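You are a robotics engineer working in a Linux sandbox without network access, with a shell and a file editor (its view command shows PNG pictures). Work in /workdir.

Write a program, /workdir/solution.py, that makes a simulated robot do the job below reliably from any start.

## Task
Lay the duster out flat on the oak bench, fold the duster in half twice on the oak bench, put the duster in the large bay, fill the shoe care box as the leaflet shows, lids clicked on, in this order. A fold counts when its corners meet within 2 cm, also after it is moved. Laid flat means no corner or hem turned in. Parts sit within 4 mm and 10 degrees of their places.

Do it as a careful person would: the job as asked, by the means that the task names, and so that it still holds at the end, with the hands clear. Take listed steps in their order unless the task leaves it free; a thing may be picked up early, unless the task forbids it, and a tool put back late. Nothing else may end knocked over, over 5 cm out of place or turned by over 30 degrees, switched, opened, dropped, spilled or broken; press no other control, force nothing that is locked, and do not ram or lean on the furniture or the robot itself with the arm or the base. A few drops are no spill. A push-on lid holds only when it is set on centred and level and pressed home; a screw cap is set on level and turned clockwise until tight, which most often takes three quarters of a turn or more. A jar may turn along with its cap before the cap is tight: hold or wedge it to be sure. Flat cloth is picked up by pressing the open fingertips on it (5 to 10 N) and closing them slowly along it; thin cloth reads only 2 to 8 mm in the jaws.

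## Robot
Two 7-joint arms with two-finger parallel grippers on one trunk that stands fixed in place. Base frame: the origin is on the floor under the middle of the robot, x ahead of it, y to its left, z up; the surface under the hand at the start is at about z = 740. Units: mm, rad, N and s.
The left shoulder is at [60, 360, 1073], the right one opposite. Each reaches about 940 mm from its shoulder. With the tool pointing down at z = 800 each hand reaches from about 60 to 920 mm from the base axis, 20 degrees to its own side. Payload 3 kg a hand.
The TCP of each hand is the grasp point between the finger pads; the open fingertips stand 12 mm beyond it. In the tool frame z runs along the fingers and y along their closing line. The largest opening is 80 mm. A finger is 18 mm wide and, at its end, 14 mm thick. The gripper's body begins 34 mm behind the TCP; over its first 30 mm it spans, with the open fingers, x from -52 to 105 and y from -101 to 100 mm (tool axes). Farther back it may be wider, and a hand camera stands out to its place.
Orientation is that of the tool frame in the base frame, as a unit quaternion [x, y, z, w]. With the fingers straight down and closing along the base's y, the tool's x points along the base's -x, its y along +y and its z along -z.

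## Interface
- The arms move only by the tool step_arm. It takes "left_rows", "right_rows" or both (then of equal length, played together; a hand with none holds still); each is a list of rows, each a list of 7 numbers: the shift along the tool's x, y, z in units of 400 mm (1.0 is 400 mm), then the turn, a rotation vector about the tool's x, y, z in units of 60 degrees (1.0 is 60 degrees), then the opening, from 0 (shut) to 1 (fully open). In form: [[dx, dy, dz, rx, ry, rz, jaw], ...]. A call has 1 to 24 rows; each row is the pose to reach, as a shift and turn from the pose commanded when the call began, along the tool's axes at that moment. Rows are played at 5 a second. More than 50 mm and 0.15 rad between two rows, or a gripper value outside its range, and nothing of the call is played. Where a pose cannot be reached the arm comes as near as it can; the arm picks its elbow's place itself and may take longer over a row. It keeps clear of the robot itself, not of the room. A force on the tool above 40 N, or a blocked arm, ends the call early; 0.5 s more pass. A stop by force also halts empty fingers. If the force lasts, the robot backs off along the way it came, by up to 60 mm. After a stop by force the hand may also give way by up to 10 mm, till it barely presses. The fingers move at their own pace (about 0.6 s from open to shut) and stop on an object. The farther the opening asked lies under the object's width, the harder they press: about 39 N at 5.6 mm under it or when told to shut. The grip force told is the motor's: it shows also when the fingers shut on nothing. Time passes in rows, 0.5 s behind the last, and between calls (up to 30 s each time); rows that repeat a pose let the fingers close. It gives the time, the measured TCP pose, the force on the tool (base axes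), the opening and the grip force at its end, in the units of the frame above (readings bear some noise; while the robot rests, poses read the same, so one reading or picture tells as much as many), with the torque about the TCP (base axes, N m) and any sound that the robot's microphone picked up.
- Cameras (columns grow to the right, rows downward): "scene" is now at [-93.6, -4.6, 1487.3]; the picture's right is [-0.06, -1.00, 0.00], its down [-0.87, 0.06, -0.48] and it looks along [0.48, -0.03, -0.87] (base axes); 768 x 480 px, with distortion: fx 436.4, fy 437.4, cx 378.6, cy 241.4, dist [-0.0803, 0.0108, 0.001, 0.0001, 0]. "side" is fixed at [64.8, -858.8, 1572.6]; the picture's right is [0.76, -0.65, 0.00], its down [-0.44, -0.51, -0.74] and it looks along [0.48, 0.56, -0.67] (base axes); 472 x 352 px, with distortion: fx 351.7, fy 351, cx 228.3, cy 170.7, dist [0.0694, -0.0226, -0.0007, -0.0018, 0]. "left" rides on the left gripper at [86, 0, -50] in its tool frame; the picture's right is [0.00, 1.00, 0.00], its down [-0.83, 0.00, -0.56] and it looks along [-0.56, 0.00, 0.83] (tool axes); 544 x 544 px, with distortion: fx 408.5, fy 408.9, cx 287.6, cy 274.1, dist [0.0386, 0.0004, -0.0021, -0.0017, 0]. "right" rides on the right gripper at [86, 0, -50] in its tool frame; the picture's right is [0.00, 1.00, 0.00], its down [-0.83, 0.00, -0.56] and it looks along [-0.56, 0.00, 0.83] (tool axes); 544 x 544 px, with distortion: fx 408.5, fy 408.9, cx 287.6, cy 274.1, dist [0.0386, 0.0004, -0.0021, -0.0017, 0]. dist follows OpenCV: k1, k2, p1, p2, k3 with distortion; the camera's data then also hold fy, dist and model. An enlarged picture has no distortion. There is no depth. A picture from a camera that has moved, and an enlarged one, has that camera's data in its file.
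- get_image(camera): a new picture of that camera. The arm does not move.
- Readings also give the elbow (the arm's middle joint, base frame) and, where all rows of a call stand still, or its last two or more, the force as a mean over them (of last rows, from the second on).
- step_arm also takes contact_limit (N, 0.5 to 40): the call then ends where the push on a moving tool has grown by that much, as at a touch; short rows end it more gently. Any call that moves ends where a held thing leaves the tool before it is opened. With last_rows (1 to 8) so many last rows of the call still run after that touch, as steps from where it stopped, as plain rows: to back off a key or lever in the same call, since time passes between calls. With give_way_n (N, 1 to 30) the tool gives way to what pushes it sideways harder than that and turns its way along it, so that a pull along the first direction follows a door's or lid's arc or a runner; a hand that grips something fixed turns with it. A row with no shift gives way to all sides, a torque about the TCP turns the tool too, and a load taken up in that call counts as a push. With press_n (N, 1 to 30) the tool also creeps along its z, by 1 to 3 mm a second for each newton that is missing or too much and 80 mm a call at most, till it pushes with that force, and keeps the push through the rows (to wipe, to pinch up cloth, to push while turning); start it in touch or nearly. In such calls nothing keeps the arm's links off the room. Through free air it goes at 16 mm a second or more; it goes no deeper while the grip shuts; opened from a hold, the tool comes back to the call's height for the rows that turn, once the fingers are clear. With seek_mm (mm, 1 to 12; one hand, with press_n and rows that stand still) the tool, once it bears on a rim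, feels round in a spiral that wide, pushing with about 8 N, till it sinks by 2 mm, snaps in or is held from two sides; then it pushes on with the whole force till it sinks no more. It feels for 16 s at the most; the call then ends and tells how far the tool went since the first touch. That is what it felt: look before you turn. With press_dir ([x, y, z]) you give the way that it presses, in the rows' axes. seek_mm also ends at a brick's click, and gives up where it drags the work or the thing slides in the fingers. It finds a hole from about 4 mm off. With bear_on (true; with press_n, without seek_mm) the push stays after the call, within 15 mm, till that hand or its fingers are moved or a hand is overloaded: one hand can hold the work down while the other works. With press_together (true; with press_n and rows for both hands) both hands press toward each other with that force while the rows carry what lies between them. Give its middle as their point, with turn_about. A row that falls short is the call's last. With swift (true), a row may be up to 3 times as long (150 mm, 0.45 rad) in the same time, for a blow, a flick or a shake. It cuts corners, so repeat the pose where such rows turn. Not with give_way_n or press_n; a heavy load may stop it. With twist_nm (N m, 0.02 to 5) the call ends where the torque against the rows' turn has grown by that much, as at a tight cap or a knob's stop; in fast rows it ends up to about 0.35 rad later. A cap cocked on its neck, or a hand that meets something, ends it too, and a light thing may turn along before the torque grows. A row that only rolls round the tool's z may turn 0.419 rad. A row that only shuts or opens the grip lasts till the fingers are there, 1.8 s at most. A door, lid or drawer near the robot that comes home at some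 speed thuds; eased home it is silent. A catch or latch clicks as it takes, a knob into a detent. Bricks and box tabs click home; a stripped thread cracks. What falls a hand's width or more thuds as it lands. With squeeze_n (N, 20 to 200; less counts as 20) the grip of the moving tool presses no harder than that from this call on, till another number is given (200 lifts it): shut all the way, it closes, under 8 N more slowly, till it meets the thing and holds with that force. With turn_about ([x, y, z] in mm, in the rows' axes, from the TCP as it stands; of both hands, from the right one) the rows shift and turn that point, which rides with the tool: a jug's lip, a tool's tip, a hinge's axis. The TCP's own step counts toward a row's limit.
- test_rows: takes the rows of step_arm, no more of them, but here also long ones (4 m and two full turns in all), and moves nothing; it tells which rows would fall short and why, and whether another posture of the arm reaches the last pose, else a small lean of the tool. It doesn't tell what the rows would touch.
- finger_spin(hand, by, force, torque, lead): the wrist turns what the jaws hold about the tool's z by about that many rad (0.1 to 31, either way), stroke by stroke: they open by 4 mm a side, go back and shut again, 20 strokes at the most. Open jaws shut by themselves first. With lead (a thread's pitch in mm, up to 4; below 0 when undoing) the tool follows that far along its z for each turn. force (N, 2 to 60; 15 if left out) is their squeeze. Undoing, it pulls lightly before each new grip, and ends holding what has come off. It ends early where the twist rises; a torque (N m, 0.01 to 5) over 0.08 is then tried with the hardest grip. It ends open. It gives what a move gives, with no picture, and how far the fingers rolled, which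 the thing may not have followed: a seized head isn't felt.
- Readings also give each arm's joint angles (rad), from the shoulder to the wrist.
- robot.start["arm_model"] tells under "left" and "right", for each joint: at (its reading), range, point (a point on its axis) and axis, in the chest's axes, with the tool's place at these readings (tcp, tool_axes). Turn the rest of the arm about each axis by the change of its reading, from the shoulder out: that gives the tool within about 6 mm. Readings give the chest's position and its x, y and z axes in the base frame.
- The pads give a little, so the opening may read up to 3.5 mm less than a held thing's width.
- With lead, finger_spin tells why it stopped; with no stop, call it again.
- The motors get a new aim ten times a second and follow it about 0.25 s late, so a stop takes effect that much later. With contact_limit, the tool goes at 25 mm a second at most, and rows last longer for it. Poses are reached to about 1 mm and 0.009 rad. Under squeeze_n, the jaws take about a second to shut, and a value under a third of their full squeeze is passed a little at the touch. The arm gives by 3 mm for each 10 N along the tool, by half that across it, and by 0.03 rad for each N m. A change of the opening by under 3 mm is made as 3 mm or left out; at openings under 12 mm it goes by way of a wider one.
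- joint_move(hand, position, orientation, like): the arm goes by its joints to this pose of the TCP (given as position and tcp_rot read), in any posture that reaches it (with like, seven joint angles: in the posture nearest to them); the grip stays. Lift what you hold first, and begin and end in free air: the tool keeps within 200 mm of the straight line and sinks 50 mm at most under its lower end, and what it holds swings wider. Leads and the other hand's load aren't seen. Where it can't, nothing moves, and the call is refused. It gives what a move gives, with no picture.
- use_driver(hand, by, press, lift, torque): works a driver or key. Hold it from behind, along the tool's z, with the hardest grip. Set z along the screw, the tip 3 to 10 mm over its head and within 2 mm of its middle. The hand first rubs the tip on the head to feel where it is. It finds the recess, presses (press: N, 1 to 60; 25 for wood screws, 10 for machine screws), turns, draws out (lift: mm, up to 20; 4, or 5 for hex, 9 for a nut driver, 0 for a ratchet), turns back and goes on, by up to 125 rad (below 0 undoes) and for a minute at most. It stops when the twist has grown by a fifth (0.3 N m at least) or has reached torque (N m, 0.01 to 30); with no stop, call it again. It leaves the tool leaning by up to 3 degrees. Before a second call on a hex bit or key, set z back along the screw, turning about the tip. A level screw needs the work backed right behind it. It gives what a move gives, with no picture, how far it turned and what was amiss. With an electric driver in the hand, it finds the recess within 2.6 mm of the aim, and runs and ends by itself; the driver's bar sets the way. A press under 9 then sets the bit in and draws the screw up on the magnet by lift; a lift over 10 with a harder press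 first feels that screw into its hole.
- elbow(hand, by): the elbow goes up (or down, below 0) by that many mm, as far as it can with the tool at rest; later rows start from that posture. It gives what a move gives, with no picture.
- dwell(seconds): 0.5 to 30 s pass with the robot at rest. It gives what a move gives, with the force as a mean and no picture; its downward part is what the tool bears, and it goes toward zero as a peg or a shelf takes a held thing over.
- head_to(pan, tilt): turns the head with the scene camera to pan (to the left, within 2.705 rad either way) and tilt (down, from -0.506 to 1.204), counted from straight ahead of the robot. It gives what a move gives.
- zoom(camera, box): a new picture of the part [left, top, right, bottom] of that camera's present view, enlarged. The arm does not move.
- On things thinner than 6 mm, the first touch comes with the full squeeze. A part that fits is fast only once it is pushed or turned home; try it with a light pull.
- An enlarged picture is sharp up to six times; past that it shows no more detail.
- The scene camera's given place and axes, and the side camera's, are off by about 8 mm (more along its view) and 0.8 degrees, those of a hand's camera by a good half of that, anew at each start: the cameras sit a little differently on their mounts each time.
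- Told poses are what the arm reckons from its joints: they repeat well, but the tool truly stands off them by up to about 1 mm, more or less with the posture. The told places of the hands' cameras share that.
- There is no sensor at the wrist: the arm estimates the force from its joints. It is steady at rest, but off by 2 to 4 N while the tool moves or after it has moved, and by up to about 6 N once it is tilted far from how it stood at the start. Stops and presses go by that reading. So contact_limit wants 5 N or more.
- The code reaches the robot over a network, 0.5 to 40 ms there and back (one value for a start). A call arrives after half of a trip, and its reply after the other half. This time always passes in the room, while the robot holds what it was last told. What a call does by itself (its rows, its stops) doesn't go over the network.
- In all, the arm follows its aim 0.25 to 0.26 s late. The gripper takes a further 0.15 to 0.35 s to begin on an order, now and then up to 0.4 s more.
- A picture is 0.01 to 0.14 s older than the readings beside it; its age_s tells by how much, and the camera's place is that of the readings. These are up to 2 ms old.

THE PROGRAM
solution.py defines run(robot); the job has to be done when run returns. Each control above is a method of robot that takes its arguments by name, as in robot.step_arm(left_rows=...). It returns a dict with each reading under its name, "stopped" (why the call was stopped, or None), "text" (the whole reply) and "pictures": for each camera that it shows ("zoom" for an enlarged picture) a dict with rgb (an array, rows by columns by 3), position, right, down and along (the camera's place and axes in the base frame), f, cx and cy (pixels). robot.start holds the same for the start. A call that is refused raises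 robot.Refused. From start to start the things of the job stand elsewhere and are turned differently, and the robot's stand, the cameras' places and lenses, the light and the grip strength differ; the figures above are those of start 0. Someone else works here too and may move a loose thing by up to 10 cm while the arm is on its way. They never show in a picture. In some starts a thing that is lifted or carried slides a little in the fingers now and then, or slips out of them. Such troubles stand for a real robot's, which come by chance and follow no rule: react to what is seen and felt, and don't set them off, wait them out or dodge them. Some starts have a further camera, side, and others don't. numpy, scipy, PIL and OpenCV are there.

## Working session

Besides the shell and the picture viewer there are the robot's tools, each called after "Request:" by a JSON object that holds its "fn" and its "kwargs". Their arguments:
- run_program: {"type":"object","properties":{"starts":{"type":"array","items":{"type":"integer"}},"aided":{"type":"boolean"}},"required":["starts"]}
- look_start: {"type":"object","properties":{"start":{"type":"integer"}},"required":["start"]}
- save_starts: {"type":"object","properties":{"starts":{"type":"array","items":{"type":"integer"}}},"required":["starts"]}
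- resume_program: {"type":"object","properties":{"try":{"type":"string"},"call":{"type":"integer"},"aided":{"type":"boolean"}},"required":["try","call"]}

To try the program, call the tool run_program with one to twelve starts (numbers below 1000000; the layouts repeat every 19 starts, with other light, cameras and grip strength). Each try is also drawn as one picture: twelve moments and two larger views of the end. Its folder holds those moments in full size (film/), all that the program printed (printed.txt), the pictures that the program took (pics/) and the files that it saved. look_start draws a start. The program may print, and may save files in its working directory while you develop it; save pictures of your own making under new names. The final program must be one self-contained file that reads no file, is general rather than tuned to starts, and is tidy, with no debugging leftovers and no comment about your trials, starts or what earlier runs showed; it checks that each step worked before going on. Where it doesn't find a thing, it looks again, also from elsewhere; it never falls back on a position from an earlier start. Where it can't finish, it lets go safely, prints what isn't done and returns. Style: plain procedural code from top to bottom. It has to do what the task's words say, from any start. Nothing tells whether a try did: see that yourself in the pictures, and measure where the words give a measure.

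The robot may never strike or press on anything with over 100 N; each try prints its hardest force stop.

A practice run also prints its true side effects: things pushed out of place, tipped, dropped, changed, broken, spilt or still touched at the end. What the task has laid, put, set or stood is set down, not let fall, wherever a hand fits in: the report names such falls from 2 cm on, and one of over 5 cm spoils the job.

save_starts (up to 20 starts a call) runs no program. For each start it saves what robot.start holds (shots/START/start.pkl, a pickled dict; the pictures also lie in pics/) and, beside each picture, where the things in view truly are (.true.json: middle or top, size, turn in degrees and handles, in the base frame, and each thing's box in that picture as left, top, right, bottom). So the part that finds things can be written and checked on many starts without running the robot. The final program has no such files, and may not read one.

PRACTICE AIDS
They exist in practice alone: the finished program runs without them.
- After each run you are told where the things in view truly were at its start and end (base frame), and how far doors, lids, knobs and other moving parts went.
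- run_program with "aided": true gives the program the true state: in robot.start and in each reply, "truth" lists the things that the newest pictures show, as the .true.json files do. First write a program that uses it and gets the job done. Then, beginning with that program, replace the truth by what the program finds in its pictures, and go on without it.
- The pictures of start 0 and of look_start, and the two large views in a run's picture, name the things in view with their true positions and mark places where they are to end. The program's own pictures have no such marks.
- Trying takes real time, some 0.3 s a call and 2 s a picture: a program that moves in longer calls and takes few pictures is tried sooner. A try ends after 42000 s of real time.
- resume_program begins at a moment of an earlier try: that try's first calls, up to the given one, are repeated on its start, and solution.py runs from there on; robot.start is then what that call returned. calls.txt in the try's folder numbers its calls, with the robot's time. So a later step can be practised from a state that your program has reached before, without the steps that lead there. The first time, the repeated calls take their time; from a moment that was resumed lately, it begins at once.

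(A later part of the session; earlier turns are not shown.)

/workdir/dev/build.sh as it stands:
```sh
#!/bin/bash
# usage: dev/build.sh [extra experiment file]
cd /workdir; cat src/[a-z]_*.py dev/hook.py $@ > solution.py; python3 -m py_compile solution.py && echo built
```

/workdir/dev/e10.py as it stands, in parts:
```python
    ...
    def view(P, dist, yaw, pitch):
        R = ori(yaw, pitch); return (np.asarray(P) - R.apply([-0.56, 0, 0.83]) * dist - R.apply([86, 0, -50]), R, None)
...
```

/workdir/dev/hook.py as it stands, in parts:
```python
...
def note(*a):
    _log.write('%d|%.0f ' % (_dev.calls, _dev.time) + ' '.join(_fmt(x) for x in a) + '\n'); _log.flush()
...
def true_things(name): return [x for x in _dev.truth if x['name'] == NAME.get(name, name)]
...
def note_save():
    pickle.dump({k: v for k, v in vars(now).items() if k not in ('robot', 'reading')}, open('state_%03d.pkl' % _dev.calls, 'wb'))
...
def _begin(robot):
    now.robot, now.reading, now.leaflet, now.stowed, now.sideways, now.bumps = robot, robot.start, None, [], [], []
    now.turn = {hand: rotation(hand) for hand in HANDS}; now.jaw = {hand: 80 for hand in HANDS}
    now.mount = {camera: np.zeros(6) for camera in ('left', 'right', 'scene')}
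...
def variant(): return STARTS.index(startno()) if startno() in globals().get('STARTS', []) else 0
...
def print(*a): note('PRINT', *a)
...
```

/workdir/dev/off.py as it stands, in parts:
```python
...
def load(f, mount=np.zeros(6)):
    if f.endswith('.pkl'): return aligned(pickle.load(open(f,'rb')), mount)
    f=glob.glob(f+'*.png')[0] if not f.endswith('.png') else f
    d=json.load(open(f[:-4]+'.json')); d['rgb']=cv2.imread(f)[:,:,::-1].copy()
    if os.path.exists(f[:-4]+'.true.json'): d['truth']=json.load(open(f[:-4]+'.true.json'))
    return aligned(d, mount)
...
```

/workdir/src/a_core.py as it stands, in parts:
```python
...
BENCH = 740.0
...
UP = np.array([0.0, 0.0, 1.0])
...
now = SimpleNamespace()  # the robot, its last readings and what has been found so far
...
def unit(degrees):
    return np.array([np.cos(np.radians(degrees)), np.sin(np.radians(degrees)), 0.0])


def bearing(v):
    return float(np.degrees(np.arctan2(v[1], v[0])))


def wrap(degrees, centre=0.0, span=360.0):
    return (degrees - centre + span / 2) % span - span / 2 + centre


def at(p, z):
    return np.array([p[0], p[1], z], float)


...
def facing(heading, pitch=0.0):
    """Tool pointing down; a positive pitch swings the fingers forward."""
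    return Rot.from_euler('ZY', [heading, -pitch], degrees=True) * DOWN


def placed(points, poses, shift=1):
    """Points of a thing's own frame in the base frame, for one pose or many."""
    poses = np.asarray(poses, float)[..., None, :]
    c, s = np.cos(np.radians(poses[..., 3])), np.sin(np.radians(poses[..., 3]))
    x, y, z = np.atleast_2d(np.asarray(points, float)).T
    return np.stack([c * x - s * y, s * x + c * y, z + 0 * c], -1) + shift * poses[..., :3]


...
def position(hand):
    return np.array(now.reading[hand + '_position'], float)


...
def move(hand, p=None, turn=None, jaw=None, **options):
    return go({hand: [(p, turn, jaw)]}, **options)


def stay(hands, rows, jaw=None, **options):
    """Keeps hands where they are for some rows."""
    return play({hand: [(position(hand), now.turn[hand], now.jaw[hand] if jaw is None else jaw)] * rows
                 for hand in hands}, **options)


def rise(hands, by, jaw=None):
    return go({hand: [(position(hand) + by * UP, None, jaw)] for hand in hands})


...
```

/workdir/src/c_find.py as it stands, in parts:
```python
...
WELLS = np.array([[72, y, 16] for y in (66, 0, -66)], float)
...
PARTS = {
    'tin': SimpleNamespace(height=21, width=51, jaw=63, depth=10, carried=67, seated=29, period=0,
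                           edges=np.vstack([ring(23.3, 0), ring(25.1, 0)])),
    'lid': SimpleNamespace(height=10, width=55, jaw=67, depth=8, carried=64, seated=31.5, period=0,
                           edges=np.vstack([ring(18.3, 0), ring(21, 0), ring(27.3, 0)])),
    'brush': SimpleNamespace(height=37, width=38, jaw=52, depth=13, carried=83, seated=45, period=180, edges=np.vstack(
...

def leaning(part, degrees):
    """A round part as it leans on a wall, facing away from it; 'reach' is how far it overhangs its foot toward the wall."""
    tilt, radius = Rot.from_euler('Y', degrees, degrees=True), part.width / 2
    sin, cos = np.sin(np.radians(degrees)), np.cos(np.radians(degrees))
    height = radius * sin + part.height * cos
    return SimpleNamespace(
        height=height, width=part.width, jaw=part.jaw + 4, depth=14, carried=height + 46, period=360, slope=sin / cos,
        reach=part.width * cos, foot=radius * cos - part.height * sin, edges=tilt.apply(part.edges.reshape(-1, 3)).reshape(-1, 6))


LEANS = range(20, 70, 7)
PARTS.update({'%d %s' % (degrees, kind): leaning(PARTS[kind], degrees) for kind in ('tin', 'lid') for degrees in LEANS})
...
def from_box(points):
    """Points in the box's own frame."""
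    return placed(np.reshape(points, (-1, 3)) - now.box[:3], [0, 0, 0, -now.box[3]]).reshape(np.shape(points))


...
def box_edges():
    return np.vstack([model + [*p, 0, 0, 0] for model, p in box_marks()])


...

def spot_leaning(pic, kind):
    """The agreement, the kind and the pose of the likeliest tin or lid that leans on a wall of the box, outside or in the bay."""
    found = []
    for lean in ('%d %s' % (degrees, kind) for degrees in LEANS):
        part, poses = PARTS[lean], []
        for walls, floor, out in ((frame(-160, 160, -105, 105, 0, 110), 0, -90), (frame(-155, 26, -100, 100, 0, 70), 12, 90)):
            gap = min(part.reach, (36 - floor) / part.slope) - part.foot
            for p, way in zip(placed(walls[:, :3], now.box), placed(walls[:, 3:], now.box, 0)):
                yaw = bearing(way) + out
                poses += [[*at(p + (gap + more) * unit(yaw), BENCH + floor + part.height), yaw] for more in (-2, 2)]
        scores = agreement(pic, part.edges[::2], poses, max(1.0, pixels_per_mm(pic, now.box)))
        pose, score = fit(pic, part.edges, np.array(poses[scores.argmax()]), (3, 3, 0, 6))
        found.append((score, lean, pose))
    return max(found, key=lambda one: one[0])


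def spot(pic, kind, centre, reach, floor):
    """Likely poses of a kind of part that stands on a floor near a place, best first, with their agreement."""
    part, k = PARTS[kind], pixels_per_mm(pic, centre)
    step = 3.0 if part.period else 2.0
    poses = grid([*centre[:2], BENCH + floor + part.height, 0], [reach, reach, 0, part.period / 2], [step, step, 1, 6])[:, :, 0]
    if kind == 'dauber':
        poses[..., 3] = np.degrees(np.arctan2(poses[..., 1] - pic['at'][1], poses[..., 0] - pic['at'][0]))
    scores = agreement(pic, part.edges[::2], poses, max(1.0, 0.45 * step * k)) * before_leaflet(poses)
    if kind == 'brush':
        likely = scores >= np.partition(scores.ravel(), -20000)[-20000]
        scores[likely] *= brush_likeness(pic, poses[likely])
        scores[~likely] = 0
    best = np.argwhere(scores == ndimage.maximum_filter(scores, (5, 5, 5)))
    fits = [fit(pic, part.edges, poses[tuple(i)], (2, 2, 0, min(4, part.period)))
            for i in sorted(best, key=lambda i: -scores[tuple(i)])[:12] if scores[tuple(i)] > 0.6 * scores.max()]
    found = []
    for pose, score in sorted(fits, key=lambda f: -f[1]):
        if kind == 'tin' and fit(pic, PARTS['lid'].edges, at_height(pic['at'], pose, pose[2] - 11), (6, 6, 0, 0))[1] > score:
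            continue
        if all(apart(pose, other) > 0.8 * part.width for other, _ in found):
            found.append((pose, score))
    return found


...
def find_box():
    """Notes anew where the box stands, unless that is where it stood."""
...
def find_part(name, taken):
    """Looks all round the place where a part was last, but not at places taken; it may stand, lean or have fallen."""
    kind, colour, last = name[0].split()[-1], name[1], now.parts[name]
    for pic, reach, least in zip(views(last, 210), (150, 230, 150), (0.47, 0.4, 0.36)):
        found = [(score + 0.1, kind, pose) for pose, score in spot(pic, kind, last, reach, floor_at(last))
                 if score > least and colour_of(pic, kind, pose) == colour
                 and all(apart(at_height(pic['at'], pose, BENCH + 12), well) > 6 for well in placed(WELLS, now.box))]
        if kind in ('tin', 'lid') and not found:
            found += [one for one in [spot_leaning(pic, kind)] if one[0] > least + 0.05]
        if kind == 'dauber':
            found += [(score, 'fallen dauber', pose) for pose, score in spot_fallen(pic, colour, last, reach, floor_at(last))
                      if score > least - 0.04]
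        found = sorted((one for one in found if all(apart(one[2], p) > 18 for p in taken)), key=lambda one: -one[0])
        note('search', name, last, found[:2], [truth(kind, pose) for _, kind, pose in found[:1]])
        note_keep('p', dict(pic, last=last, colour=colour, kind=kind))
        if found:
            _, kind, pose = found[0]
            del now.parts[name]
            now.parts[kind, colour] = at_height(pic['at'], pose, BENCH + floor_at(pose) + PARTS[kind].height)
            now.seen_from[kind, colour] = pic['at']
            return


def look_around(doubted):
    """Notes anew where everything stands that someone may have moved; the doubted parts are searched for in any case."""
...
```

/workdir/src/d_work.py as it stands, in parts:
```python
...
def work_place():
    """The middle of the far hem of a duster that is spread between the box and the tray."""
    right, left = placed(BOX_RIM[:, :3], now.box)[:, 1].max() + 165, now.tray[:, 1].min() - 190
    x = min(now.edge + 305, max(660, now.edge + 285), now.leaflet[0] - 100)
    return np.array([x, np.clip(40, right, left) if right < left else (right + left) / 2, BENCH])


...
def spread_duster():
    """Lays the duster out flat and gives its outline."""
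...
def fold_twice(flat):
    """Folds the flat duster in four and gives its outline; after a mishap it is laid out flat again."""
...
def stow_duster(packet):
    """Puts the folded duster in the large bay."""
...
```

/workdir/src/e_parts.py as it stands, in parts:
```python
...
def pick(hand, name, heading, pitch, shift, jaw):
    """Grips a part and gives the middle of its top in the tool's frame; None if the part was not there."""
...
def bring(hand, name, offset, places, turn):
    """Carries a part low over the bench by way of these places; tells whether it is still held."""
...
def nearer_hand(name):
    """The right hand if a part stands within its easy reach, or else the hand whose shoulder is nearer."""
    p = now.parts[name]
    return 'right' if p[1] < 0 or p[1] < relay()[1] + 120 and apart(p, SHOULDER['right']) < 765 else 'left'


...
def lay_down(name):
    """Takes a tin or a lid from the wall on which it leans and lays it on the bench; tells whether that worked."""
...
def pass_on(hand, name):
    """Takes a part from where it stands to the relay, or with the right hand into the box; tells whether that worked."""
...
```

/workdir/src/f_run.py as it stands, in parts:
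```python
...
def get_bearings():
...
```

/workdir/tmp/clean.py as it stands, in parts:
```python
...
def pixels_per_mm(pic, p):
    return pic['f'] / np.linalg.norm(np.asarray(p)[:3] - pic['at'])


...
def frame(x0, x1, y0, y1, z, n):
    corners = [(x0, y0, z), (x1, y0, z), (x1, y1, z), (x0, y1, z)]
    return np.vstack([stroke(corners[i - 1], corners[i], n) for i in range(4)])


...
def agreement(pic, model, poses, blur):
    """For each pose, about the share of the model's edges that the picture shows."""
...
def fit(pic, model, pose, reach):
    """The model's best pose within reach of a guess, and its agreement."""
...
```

View /workdir/tmp/m.png

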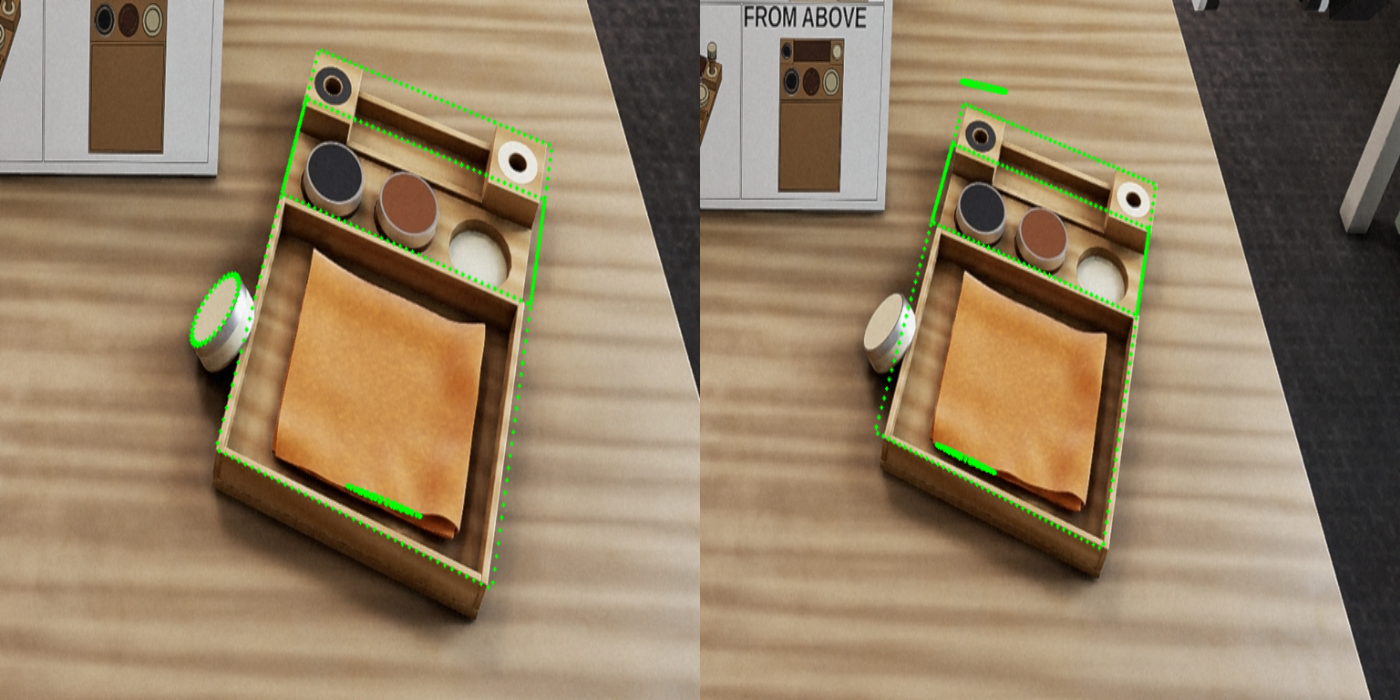

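```bash
cd /workdir; python3 - <<'EOF'
s=open('src/c_find.py').read()
old=s[s.index("def leaning(part, degrees):"):s.index("LEANS = ")]
new='''def leaning(part, degrees):
    """A round part as it leans on a wall, facing away from it; 'reach' is how far it overhangs its foot toward the wall."""
    tilt, radius = Rot.from_euler('Y', degrees, degrees=True), part.width / 2
    sin, _, cos = tilt.apply(UP)
    height = radius * sin + part.height * cos
    return SimpleNamespace(height=height, width=part.width, jaw=part.jaw + 4, depth=14, carried=height + 46, period=360,
                           face=tilt.apply(UP), reach=part.width * cos, foot=radius * cos - part.height * sin,
                           edges=tilt.apply(part.edges.reshape(-1, 3)).reshape(-1, 6))


'''
s=s.replace(old,new)
old=s[s.index("def spot_leaning(pic, kind):"):s.index("def spot(pic, kind, centre")]
new='''def spot_leaning(pic, kind):
    """The agreement, the kind and the pose of the likeliest tin or lid that leans on a wall of the box, outside or in the bay."""
    found = []
    for lean in ('%d %s' % (degrees, kind) for degrees in LEANS):
        part, poses = PARTS[lean], []
        for walls, floor, out in ((frame(-160, 160, -105, 105, 0, 110), 0, -90), (frame(-155, 26, -100, 100, 0, 70), 12, 90)):
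            gap = min(part.reach, (36 - floor) * part.face[2] / part.face[0]) - part.foot
            for p, way in zip(placed(walls[:, :3], now.box), placed(walls[:, 3:], now.box, 0)):
                yaw = bearing(way) + out
                poses += [[*at(p + (gap + more) * unit(yaw), BENCH + floor + part.height), yaw] for more in (-3, 0, 3)]
        poses = np.array(poses)
        sights = pic['at'] - poses[:, :3]
        facing_camera = (placed(part.face, poses, 0)[:, 0] * sights).sum(1) > 0.45 * np.linalg.norm(sights, axis=1)
        scores = agreement(pic, part.edges[::2], poses, max(1.0, pixels_per_mm(pic, now.box))) * facing_camera
        pose, score = fit(pic, part.edges, poses[scores.argmax()], (3, 3, 0, 6))
        found.append((score, lean, pose))
    return max(found, key=lambda one: one[0])


'''
s=s.replace(old,new)
open('src/c_find.py','w').write(s)
EOF
grep -n "def placed" -A12 src/a_core.py
cat > tmp/lean.py <<'EOF'
exec(open('dev/off.py').read())
for k in ('296','297','311'):
    f=glob.glob('runs/085_start1017/pics/%s_*.png'%k)
    pic=load(f[0])
    now.stowed=[('tin','black'),('tin','brown')]; now.box=np.array([600,-305,740,-22.]); now.wells=dict(zip(('black','brown','cream'),WELLS))
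    box,score=fit(pic, box_edges(), now.box,(25,25,0,4)); now.box=box; print(box,score)
    for kind in ('tin','lid'): print(kind, spot_leaning(pic, kind))
fs=sorted(glob.glob('runs/0[678][813]*/my_*p.pkl'))
print(len(fs))
res=[]
for f in fs[::2]:
    pic=pickle.load(open(f,'rb'))
    t=[x for x in pic['truth'] if x['name']=='shoe care box']
    if not t: continue
    now.box=np.array([*t[0]['centre'][:2],740,wrap(t[0]['yaw']+90,-20,180)])
    r=[spot_leaning(pic,k) for k in ('tin','lid')]
    res.append((max(x[0] for x in r),f,[ (x[1],from_box(x[2][:3]).round()) for x in r]))
for r in sorted(res,key=lambda r:-r[0])[:10]: print(r)
print(len(res))
EOF
python3 tmp/lean.py
```

```text
58:def placed(points, poses, shift=1):
59-    """Points of a thing's own frame in the base frame, for one pose or many."""
60-    poses = np.asarray(poses, float)[..., None, :]
61-    c, s = np.cos(np.radians(poses[..., 3])), np.sin(np.radians(poses[..., 3]))
62-    x, y, z = np.atleast_2d(np.asarray(points, float)).T
63-    return np.stack([c * x - s * y, s * x + c * y, z + 0 * c], -1) + shift * poses[..., :3]
64-
65-
66-def grid(pose, reach, steps):
67-    axes = [c + np.arange(-round(r / s), round(r / s) + 1) * s for c, r, s in zip(pose, reach, steps)]
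68-    return np.stack(np.meshgrid(*axes, indexing='ij'), -1)
69-
70-
[ 599.94 -302.81  740.    -22.76] 0.6852140469766894
tin (0.2774215957596541, '55 tin', array([ 533.19, -184.89,  784.93,  240.72]))
lid (0.3895780642797562, '41 lid', array([ 588.47, -153.5 ,  765.59,   70.51]))
[ 600.   -302.62  740.    -22.84] 0.6709083025057975
tin (0.2868386146445715, '41 tin', array([ 515.49, -177.98,  784.58,  247.3 ]))
lid (0.4062519462190677, '41 lid', array([ 588.5 , -153.24,  765.59,   70.82]))
[ 599.94 -302.75  740.    -22.82] 0.6713761781503683
tin (0.27993694482625203, '34 tin', array([ 587.05, -153.47,  771.67,   65.34]))
lid (0.4195663106506768, '41 lid', array([ 588.82, -153.43,  765.59,   71.1 ]))
93
(0.3938903299592179, 'runs/068_start480/my_390p.pkl', [('48 tin', array([121., 132.,  33.])), ('69 lid', array([15., 61., 41.]))])
(0.3904684842702767, 'runs/068_start480/my_312p.pkl', [('41 tin', array([120., 132.,  33.])), ('69 lid', array([15., 59., 41.]))])
(0.37491058171194525, 'runs/068_start480/my_510p.pkl', [('48 tin', array([123., 131.,  33.])), ('69 lid', array([15., 60., 41.]))])
(0.36922770846496294, 'runs/068_start480/my_430p.pkl', [('48 tin', array([121., 131.,  33.])), ('69 lid', array([15., 60., 41.]))])
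(0.36778655912346025, 'runs/068_start480/my_350p.pkl', [('48 tin', array([121., 132.,  33.])), ('41 lid', array([127., 130.,  26.]))])
(0.36538241991576803, 'runs/068_start480/my_470p.pkl', [('41 tin', array([120., 132.,  33.])), ('69 lid', array([14., 61., 41.]))])
(0.363111041520757, 'runs/068_start480/my_293p.pkl', [('20 tin', array([103., 134.,  28.])), ('41 lid', array([-93.,  86.,  38.]))])
(0.3595817702901647, 'runs/068_start480/my_408p.pkl', [('20 tin', array([103., 134.,  28.])), ('41 lid', array([-93.,  87.,  38.]))])
(0.3520366275820994, 'runs/068_start480/my_448p.pkl', [('20 tin', array([104., 134.,  28.])), ('41 lid', array([-93.,  86.,  38.]))])
(0.34849006847502495, 'runs/071_start532/my_383p.pkl', [('34 tin', array([138., 134.,  32.])), ('27 lid', array([121., 138.,  21.]))])
47
```

```bash
cd /workdir; python3 - <<'EOF'
s=open('src/c_find.py').read()
s=s.replace("(36 - floor) * part.face[2]","(31 - floor) * part.face[2]").replace("for more in (-3, 0, 3)]","for more in (-5, -2, 1, 4)]")
open('src/c_find.py','w').write(s)
EOF
cat >> tmp/lean.py <<'EOF'
pic=pickle.load(open('runs/068_start480/my_390p.pkl','rb'))
t=[x for x in pic['truth'] if x['name']=='shoe care box']; now.box=np.array([*t[0]['centre'][:2],740,wrap(t[0]['yaw']+90,-20,180)])
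print([(x['name'],from_box(np.array(x['centre'])).round(),x['tilt']) for x in pic['truth'] if 'polish' in x['name']])
EOF
python3 tmp/lean.py | cut -c1-260
```

```text
[ 599.94 -302.81  740.    -22.76] 0.6852140469766894
tin (0.5340205092339013, '41 tin', array([ 586.19, -156.56,  772.58,   64.55]))
lid (0.34968855447463093, '41 lid', array([ 595.78, -160.  ,  765.59,   73.25]))
[ 600.   -302.62  740.    -22.84] 0.6709083025057975
tin (0.560902657088175, '41 tin', array([ 586.28, -156.42,  772.58,   64.04]))
lid (0.3619590607239658, '41 lid', array([ 596.55, -160.43,  765.59,   71.08]))
[ 599.94 -302.75  740.    -22.82] 0.6713761781503683
tin (0.5698089368873904, '41 tin', array([ 586.47, -156.55,  772.58,   64.34]))
lid (0.3713106301424584, '41 lid', array([ 595.44, -158.8 ,  765.59,   69.01]))
93
(0.3900966154760894, 'runs/068_start480/my_312p.pkl', [('41 tin', array([121., 131.,  33.])), ('48 lid', array([122., 125.,  27.]))])
(0.3815725908158494, 'runs/068_start480/my_350p.pkl', [('48 tin', array([122., 132.,  33.])), ('69 lid', array([13., 59., 41.]))])
(0.379077546720974, 'runs/068_start480/my_390p.pkl', [('55 tin', array([123., 131.,  33.])), ('69 lid', array([14., 59., 41.]))])
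(0.37837312161300696, 'runs/068_start480/my_448p.pkl', [('41 tin', array([-98.,  88.,  45.])), ('41 lid', array([-93.,  86.,  38.]))])
(0.37445441002173424, 'runs/068_start480/my_510p.pkl', [('48 tin', array([123., 131.,  33.])), ('69 lid', array([14., 60., 41.]))])
(0.37069409619516486, 'runs/068_start480/my_408p.pkl', [('41 tin', array([-100.,   87.,   45.])), ('41 lid', array([-92.,  87.,  38.]))])
(0.36935247366741075, 'runs/068_start480/my_488p.pkl', [('41 tin', array([-99.,  88.,  45.])), ('41 lid', array([-91.,  87.,  38.]))])
(0.3680068426983502, 'runs/068_start480/my_470p.pkl', [('48 tin', array([120., 132.,  33.])), ('69 lid', array([14., 61., 41.]))])
(0.36762171263700677, 'runs/068_start480/my_328p.pkl', [('41 tin', array([-98.,  88.,  45.])), ('41 lid', array([-91.,  87.,  38.]))])
(0.36363809425748106, 'runs/068_start480/my_293p.pkl', [('20 tin', array([103., 134.,  28.])), ('41 lid', array([-93.,  86.,  38.]))])
47
[('polish tin', array([74., 65., 18.]), 0), ('polish tin', array([73., -1., 19.]), 0), ('polish tin', array([ 72., -66.,  19.]), 0), ('polish dauber', array([ 40., 713.,  50.]), 0), ('polish dauber', array([ 38., 773.,  50.]), 0), ('polish lid', array([74., 65
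```

```bash
cd /workdir; sed -i 's/> 0.45 \* np.linalg.norm(sights/> 0.3 * np.linalg.norm(sights/' src/c_find.py; python3 tmp/lean.py | cut -c1-200 | head -16
```

```text
[ 599.94 -302.81  740.    -22.76] 0.6852140469766894
tin (0.7056853081427414, '48 tin', array([ 585.53, -155.05,  773.  ,   66.39]))
lid (0.34968855447463093, '41 lid', array([ 595.78, -160.  ,  765.59,   73.25]))
[ 600.   -302.62  740.    -22.84] 0.6709083025057975
tin (0.7082110088238074, '48 tin', array([ 585.49, -154.85,  773.  ,   66.74]))
lid (0.3619590607239658, '41 lid', array([ 596.55, -160.43,  765.59,   71.08]))
[ 599.94 -302.75  740.    -22.82] 0.6713761781503683
tin (0.7098112353172981, '48 tin', array([ 585.63, -154.98,  773.  ,   66.76]))
lid (0.3713106301424584, '41 lid', array([ 595.44, -158.8 ,  765.59,   69.01]))
93
(0.43354572854878287, 'runs/068_start480/my_408p.pkl', [('48 tin', array([-98.,  88.,  45.])), ('34 lid', array([-153.,   22.,   36.]))])
(0.4317188030546546, 'runs/068_start480/my_368p.pkl', [('48 tin', array([-99.,  88.,  45.])), ('34 lid', array([-153.,   23.,   36.]))])
(0.431473440137532, 'runs/068_start480/my_328p.pkl', [('48 tin', array([-98.,  88.,  45.])), ('34 lid', array([-153.,   22.,   36.]))])
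(0.4313311899086565, 'runs/068_start480/my_488p.pkl', [('48 tin', array([-98.,  88.,  45.])), ('34 lid', array([-153.,   22.,   36.]))])
(0.426411385116251, 'runs/068_start480/my_448p.pkl', [('48 tin', array([-98.,  88.,  45.])), ('34 lid', array([-153.,   22.,   36.]))])
(0.42541909135853845, 'runs/068_start480/my_293p.pkl', [('48 tin', array([-99.,  87.,  45.])), ('34 lid', array([-152.,   23.,   36.]))])
```

```bash
cd /workdir; sed -i 's/if one\[0\] > least + 0.05\]/if one[0] > 0.5]/' src/c_find.py; cat > tmp/lean2.py <<'EOF'
exec(open('dev/off.py').read())
pic=pickle.load(open('runs/068_start480/my_408p.pkl','rb'))
t=[x for x in pic['truth'] if x['name']=='shoe care box']; now.box=np.array([*t[0]['centre'][:2],740,wrap(t[0]['yaw']+90,-20,180)])
for x in pic['truth']:
    if 'lid' in x['name']: print(x['name'],from_box(np.array(x['centre'])).round(),x['tilt'])
EOF
python3 tmp/lean2.py; cat src/a_core.py | sed -n 70,206p
```

```text
polish lid [74. 65. 27.] 0
polish lid [-48. 366.   5.] 0
polish lid [-91. 764.  10.] 0

# ---------------------------------------------------------------- moving

def position(hand):
    return np.array(now.reading[hand + '_position'], float)


def rotation(hand):
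    return Rot.from_quat(now.reading[hand + '_tcp_rot'])


def opening(hand):
    return now.reading[hand + '_opening']


def split(hand, turn):
    """A tool's rotation as its lean and its heading, the heading counted within the wrist's range."""
    turn = turn * DOWN.inv()
    z, w = turn.as_quat()[2:]
    heading = np.radians(wrap(np.degrees(2 * np.arctan2(z, w)), -50 * SIDE[hand]))
    return np.r_[(turn * Rot.from_rotvec(-heading * UP)).as_rotvec()[:2], heading]


def heading_of(hand):
    return float(np.degrees(split(hand, now.turn[hand])[2]))


def joined(v):
    return Rot.from_rotvec([v[0], v[1], 0]) * Rot.from_rotvec(v[2] * UP) * DOWN


def play(paths, **options):
    """Plays each hand's list of (position, rotation, opening); tells whether all of it was played."""
    for i in range(0, len(next(iter(paths.values()))), 24):
        rows = {}
        for hand, path in paths.items():
            back = now.turn[hand].inv()
            rows[hand + '_rows'] = [
                [*(back.apply(p - position(hand)) / 400).tolist(),
                 *((back * turn).as_rotvec() / np.radians(60)).tolist(), float(np.clip(jaw / 80, 0, 1))]
                for p, turn, jaw in path[i:i + 24]]
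        now.reading = now.robot.step_arm(**rows, **options)
        whole = not now.reading['stopped'] and 'out of reach' not in now.reading['text']
        for hand, path in paths.items():
            p, turn, now.jaw[hand] = path[i:i + 24][-1]
            astray = (rotation(hand).inv() * turn).magnitude() > (0.06 if 'press_n' in options else 0.02)
            now.turn[hand] = turn if whole and not astray else rotation(hand)
            if (astray or np.linalg.norm(position(hand) - p) > 6) and not options: note('  miss', hand, position(hand) - p, (rotation(hand).inv() * turn).magnitude())
        if not whole:
            return False
    return True


def go(ways, step=45.0, **options):
    """Takes hands together through waypoints (position, rotation, opening); None keeps what was before."""
    paths = {hand: [] for hand in ways}
    last = {hand: (position(hand), now.turn[hand], now.jaw[hand]) for hand in ways}
    for stage in zip(*ways.values()):
        goal = {hand: tuple(old if new is None else new for old, new in zip(last[hand], point))
                for hand, point in zip(ways, stage)}
        begin, end = ({hand: np.r_[pose[hand][0], split(hand, pose[hand][1])] for hand in ways} for pose in (last, goal))
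        rows = 1 + int(max(max(np.linalg.norm(d[:3]) / step, np.linalg.norm(d[3:]) / 0.14)
                           for d in (end[hand] - begin[hand] for hand in ways)))
        for hand in ways:
            paths[hand] += [(v[:3], joined(v[3:]), goal[hand][2]) for v in np.linspace(begin[hand], end[hand], rows + 1)[1:]]
        last = goal
    return play(paths, **options)


def together(*stages):
    """Stages, each with a waypoint for every hand, as the hands' ways."""
    return {hand: [stage[hand] for stage in stages] for hand in stages[0]}


def move(hand, p=None, turn=None, jaw=None, **options):
    return go({hand: [(p, turn, jaw)]}, **options)


def stay(hands, rows, jaw=None, **options):
    """Keeps hands where they are for some rows."""
    return play({hand: [(position(hand), now.turn[hand], now.jaw[hand] if jaw is None else jaw)] * rows
                 for hand in hands}, **options)


def rise(hands, by, jaw=None):
    return go({hand: [(position(hand) + by * UP, None, jaw)] for hand in hands})


def untwist(hand, p=None, turn=None):
    """Takes an arm to a pose, or leaves its hand where it is, in the posture with the elbow on top."""
    p, turn = position(hand) if p is None else p, now.turn[hand] if turn is None else turn
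    like = [0, 0, 0, 2.2, 0, 1, float(split(hand, turn)[2])]
    try:
        now.reading = now.robot.joint_move(hand=hand, position=np.asarray(p, float).tolist(),
                                           orientation=turn.as_quat().tolist(), like=like)
    except now.robot.Refused as refusal:
        note('refused', refusal)
        return False
    now.turn[hand] = turn if (rotation(hand).inv() * turn).magnitude() < 0.02 else rotation(hand)
    note('untwisted', hand, now.reading[hand + '_joint angles'])
    return True


def arrives(hand, p, turn, jaw):
    """Moves a hand and tells whether it has got to the pose, or nearly."""
    if move(hand, p, turn, jaw):
        return True
    return np.linalg.norm(position(hand) - p) < 15 and (rotation(hand).inv() * turn).magnitude() < 0.05


def travel(ways, step=45.0):
    """A move through free air that has to arrive; an arm that falls short goes on alone."""
    if go(ways, step):
        return
    if now.reading['stopped'] and 'left the tool' not in now.reading['text']:
        raise Stuck('a hand ran into something')
    for hand, way in ways.items():
        p, turn, jaw = (next((point[i] for point in way[::-1] if point[i] is not None), None) for i in range(3))
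        p, turn = position(hand) if p is None else p, now.turn[hand] if turn is None else turn
        if not arrives(hand, p, turn, jaw) and not (untwist(hand) and arrives(hand, p, turn, jaw)):
            raise Stuck('the %s hand does not get where it should' % hand)


def leaned(hand, p, turn):
    """The rotation, tipped as far as the arm needs it to reach a place far from its shoulder."""
    way = at(np.subtract(p, SHOULDER[hand]), 0)
    out = np.arcsin(np.clip((np.linalg.norm(way) - 784) / 200, 0, 0.5))
    return Rot.from_rotvec(np.cross(way, UP) / np.linalg.norm(way) * out) * turn


def park(*hands):
    """Lifts hands and draws them aside, out of the head camera's view of the bench."""
    travel({hand: [(at(position(hand), max(position(hand)[2], BENCH + 150)), None, None),
                   ([520, 380 * SIDE[hand], BENCH + 340], facing(0), None)] for hand in hands})
    for hand in hands:
        if abs(now.reading[hand + '_joint angles'][2]) > 0.3:
            untwist(hand)
```

```bash
cd /workdir; sed -i "s/^def true_things(name): .*/def true_things(name): return [x for x in _dev.truth if x['name'] == NAME.get(re.sub(r'^\\\\d+ ', '', name), name)]/" dev/hook.py; grep -n "def true_things" dev/hook.py
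cat > dev/y1.py <<'EOF'
STARTS = [1012, 1015, 1024, 1025, 574, 575, 597, 599, 602, 603, 605, 607]
def lean_test():
    name = ('tin', 'cream') if variant() % 2 else ('lid', 'brown')
    for _ in range(3):
        if nearer_hand(name) == 'left' and not pass_on('left', name): look_around([])
    find_box(); heading = now.box[3] + 90; jaw = PARTS[name[0]].jaw
    offset = pick('right', name, heading, 0, 0, jaw)
    if offset is None or not bring('right', name, offset, [placed([-60, 105 + 15, 0], now.box)[0]], facing(heading)): return note('LEAN lost')
    move('right', position('right') - 12 * UP); stay(['right'], 3, jaw); rise(['right'], 60)
    look_around([name]); note('LEAN', list(now.parts), [(x['centre'], x['tilt']) for x in true_things(name[0])])
    if name not in now.parts: note('LEAN laid', lay_down(name), now.parts.get(name), [(x['centre'], x['tilt']) for x in true_things(name[0])])
def main(robot):
    try:
        _begin(robot); get_bearings(); note('edge', now.edge, work_place(), 'VARIANT', variant()); note_save(); stow_duster(fold_twice(spread_duster()))
        note('CLOTH DONE')
        if variant() in (0, 1, 3): lean_test()
    except Stuck as e: note('PRINT Stopped', e)
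EOF
dev/build.sh dev/y1.py; sed -n 1,200p dev/stub.py | cut -c1-220 | head -70
```

```text
18:def true_things(name): return [x for x in _dev.truth if x['name'] == NAME.get(re.sub(r'^\d+ ', '', name), name)]
built
"""kinematic mock with the perception stubbed out: catches python errors and row-limit violations"""
exec(open('/workdir/dev/replay.py').read().split("os.makedirs('/tmp/mockrun'")[0])
from types import SimpleNamespace
os.makedirs('/tmp/mockrun', exist_ok=True); os.chdir('/tmp/mockrun')
for start in sys.argv[2:]:
    os.environ['MOCK'] = start; m = Replay(sys.argv[1]); g = {}; exec(open('/workdir/solution.py').read(), g)
    rng = np.random.default_rng(int(start)); P = float(os.environ.get('P', 0)); bad = lambda: rng.random() < P
    def folded_as(length, width, z, yaw=0.0):
        c = g['placed'](np.array([[-1, -1, 0], [1, -1, 0], [1, 1, 0], [-1, 1, 0]]) * [length / 2, width / 2, 0], [*g['now'].duster[:2], 742, yaw])
        s = SimpleNamespace(corners=c, middle=c.mean(0), stray=3, sides=np.array([length, width] * 2), yaw=yaw); g['note_sheet'](s); return s
    g['folded_as'] = folded_as; g['corner_seen'] = lambda hand, p, *a: None if bad() else np.array(p); g['hem'] = lambda rim, p, way, *a: None if bad() else (p, g['unit'](way))
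    def after(name, result):
        real = g[name]
        def f(*a, **k):
            try: r = real(*a, **k)
            except g['Stuck']: r = None
            return result(r, *a)
        g[name] = f
    after('outline', lambda r, *a: np.zeros((5, 3)) if r is None and len(a) > 3 and a[3] == 8 else r)
    after('part_seen', lambda r, pic, kind, pose, *a: None if bad() else np.array(pose, float))
    after('place_seen', lambda r, pic, pose: None if bad() else np.array(pose, float))
    after('duster_in_bay', lambda r: True)
    g['find_box'] = g['look_at_bench'] = lambda: None; g['find_part'] = lambda name, taken: 'dauber' in name[0] and abs(g['now'].parts[name][1]) < 200 and g['now'].parts.update({('fallen dauber', name[1]): np.r_[g['now']
    g['holds'] = lambda hand, kind: g['now'].jaw[hand] == 0 and not bad()
    rep = m.rep; m.rep = lambda *a: dict(rep(*a), text='snap' if g['now'].jaw['right'] == 0 and m.st['right_position'][2] < 780 and len(g['now'].stowed) in (3, 4, 5) and not bad() else '')
    g['run'](m); print(start, 'ok', round(m.st['time'], 1), g['_dev'].calls)
    print(''.join(l[:200].rstrip('\n') + '\n' for l in open('log.txt').readlines()[-int(os.environ.get('N', 12)):]))
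```

```bash
cd /workdir; python3 - <<'EOF'
s=open('dev/stub.py').read()
if 'LEANSTUB' not in s:
    s=s.replace("    g['holds'] =","""    if os.environ.get('LEANSTUB'):
        real_find = g['find_part']; state = []
        def fp(name, taken):
            n = g['now']
            if name[0] in ('tin', 'lid') and abs(g['from_box'](n.parts[name][:3])[1]) < 135 and not state:
                state.append(1); p = n.parts.pop(name); n.parts['48 ' + name[0], name[1]] = np.r_[p[:2], 773, n.box[3] + 90]; n.seen_from['48 ' + name[0], name[1]] = n.view['at']
        g['find_part'] = fp
    g['holds'] =""")
    open('dev/stub.py','w').write(s)
EOF
LEANSTUB=1 N=14 python3 dev/stub.py 049_start133 1012 1015 2>&1 | cut -c1-220
```

```text
1012 ok 245.7 197
184|228 doubt [tin,brown] 0.00 [-2.9,-0.19,-0.25]
184|228 doubt [lid,cream] 0.26 [-2.9,-0.19,-0.25]
184|228 doubt [lid,brown] 0.06 [-0.76,0.13,0.07]
184|228 doubt [dauber,cream] 0.19 [-2.9,-0.19,-0.25]
184|228 doubt [dauber,black] 0.15 [-2.9,-0.19,-0.25]
184|228 LEAN [[tin,black],[tin,brown],[tin,cream],[lid,black],[lid,cream],[brush,brown],[dauber,cream],[dauber,black],[48 lid,brown]] [[[561.0,316.0,750.0],0],[[555.0,241.0,750.0],0],[[567.0,390.0,750
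184|228 grip right [48 lid,brown] [84.3,0,0,71] 5.0 [84.3,0,0,61] 5.0
187|232 heights 773.0 [-0.19,-0.19,-0.19,-0.19,-0.13,-0.19,-0.19,-0.19,-0.19,-0.19,-0.19,-0.19,-0.19]
187|232 seen 48 lid 10 0 score 0.00 moved [-11.9,-11.9,0.00,-10.2] true-est [64.3,540.9,-18.0] tilt 0
189|233 seen 48 lid 4 0 score 0.00 moved [-5.9,-5.9,0.00,-10.2] true-est [58.3,534.9,-18.0] tilt 0
191|235 gripped 2.5 [0.00,0.00,0.00]
194|240 set down [0.00,0.00,-1.5] [0.00,0.00,0.00] 2.5
197|246 LEAN laid True [541.0,-5.0,750.0,0.00] [[[561.0,316.0,750.0],0],[[555.0,241.0,750.0],0],[[567.0,390.0,750.0],0]]
197|246 END real 20.4

1015 ok 245.3 197
184|228 doubt [tin,brown] 0.00 [-2.9,-0.19,-0.25]
184|228 doubt [tin,cream] 0.04 [-0.71,0.12,0.07]
184|228 doubt [lid,cream] 0.26 [-2.9,-0.19,-0.25]
184|228 doubt [dauber,cream] 0.19 [-2.9,-0.19,-0.25]
184|228 doubt [dauber,black] 0.15 [-2.9,-0.19,-0.25]
184|228 LEAN [[tin,black],[tin,brown],[lid,black],[lid,cream],[lid,brown],[brush,brown],[dauber,cream],[dauber,black],[48 tin,cream]] [[[471.0,247.0,755.0],0],[[482.0,397.0,755.0],0],[[476.0,322.0,755
184|228 grip right [48 tin,cream] [84.3,0,0,67] 5.0 [84.3,0,0,57] 5.0
187|232 heights 773.0 [-0.19,-0.19,-0.19,-0.19,-0.13,-0.19,-0.19,-0.19,-0.19,-0.19,-0.19,-0.19,-0.19]
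187|232 seen 48 tin 10 0 score 0.00 moved [-11.9,-11.9,0.00,-11.1] true-est [-19.7,546.9,-7.0] tilt 0
189|233 seen 48 tin 4 0 score 0.00 moved [-5.9,-5.9,0.00,-11.1] true-est [-25.7,540.9,-7.0] tilt 0
191|235 gripped 2.5 [0.00,0.00,0.00]
194|240 set down [0.00,0.00,-1.5] [0.00,0.00,0.00] 2.5
197|245 LEAN laid True [541.0,-5.0,761.0,0.00] [[[471.0,247.0,755.0],0],[[482.0,397.0,755.0],0],[[476.0,322.0,755.0],0]]
197|245 END real 18.3
```

```bash
cd /workdir; cp -r src dev/src_086
```

```text
(no output)
```

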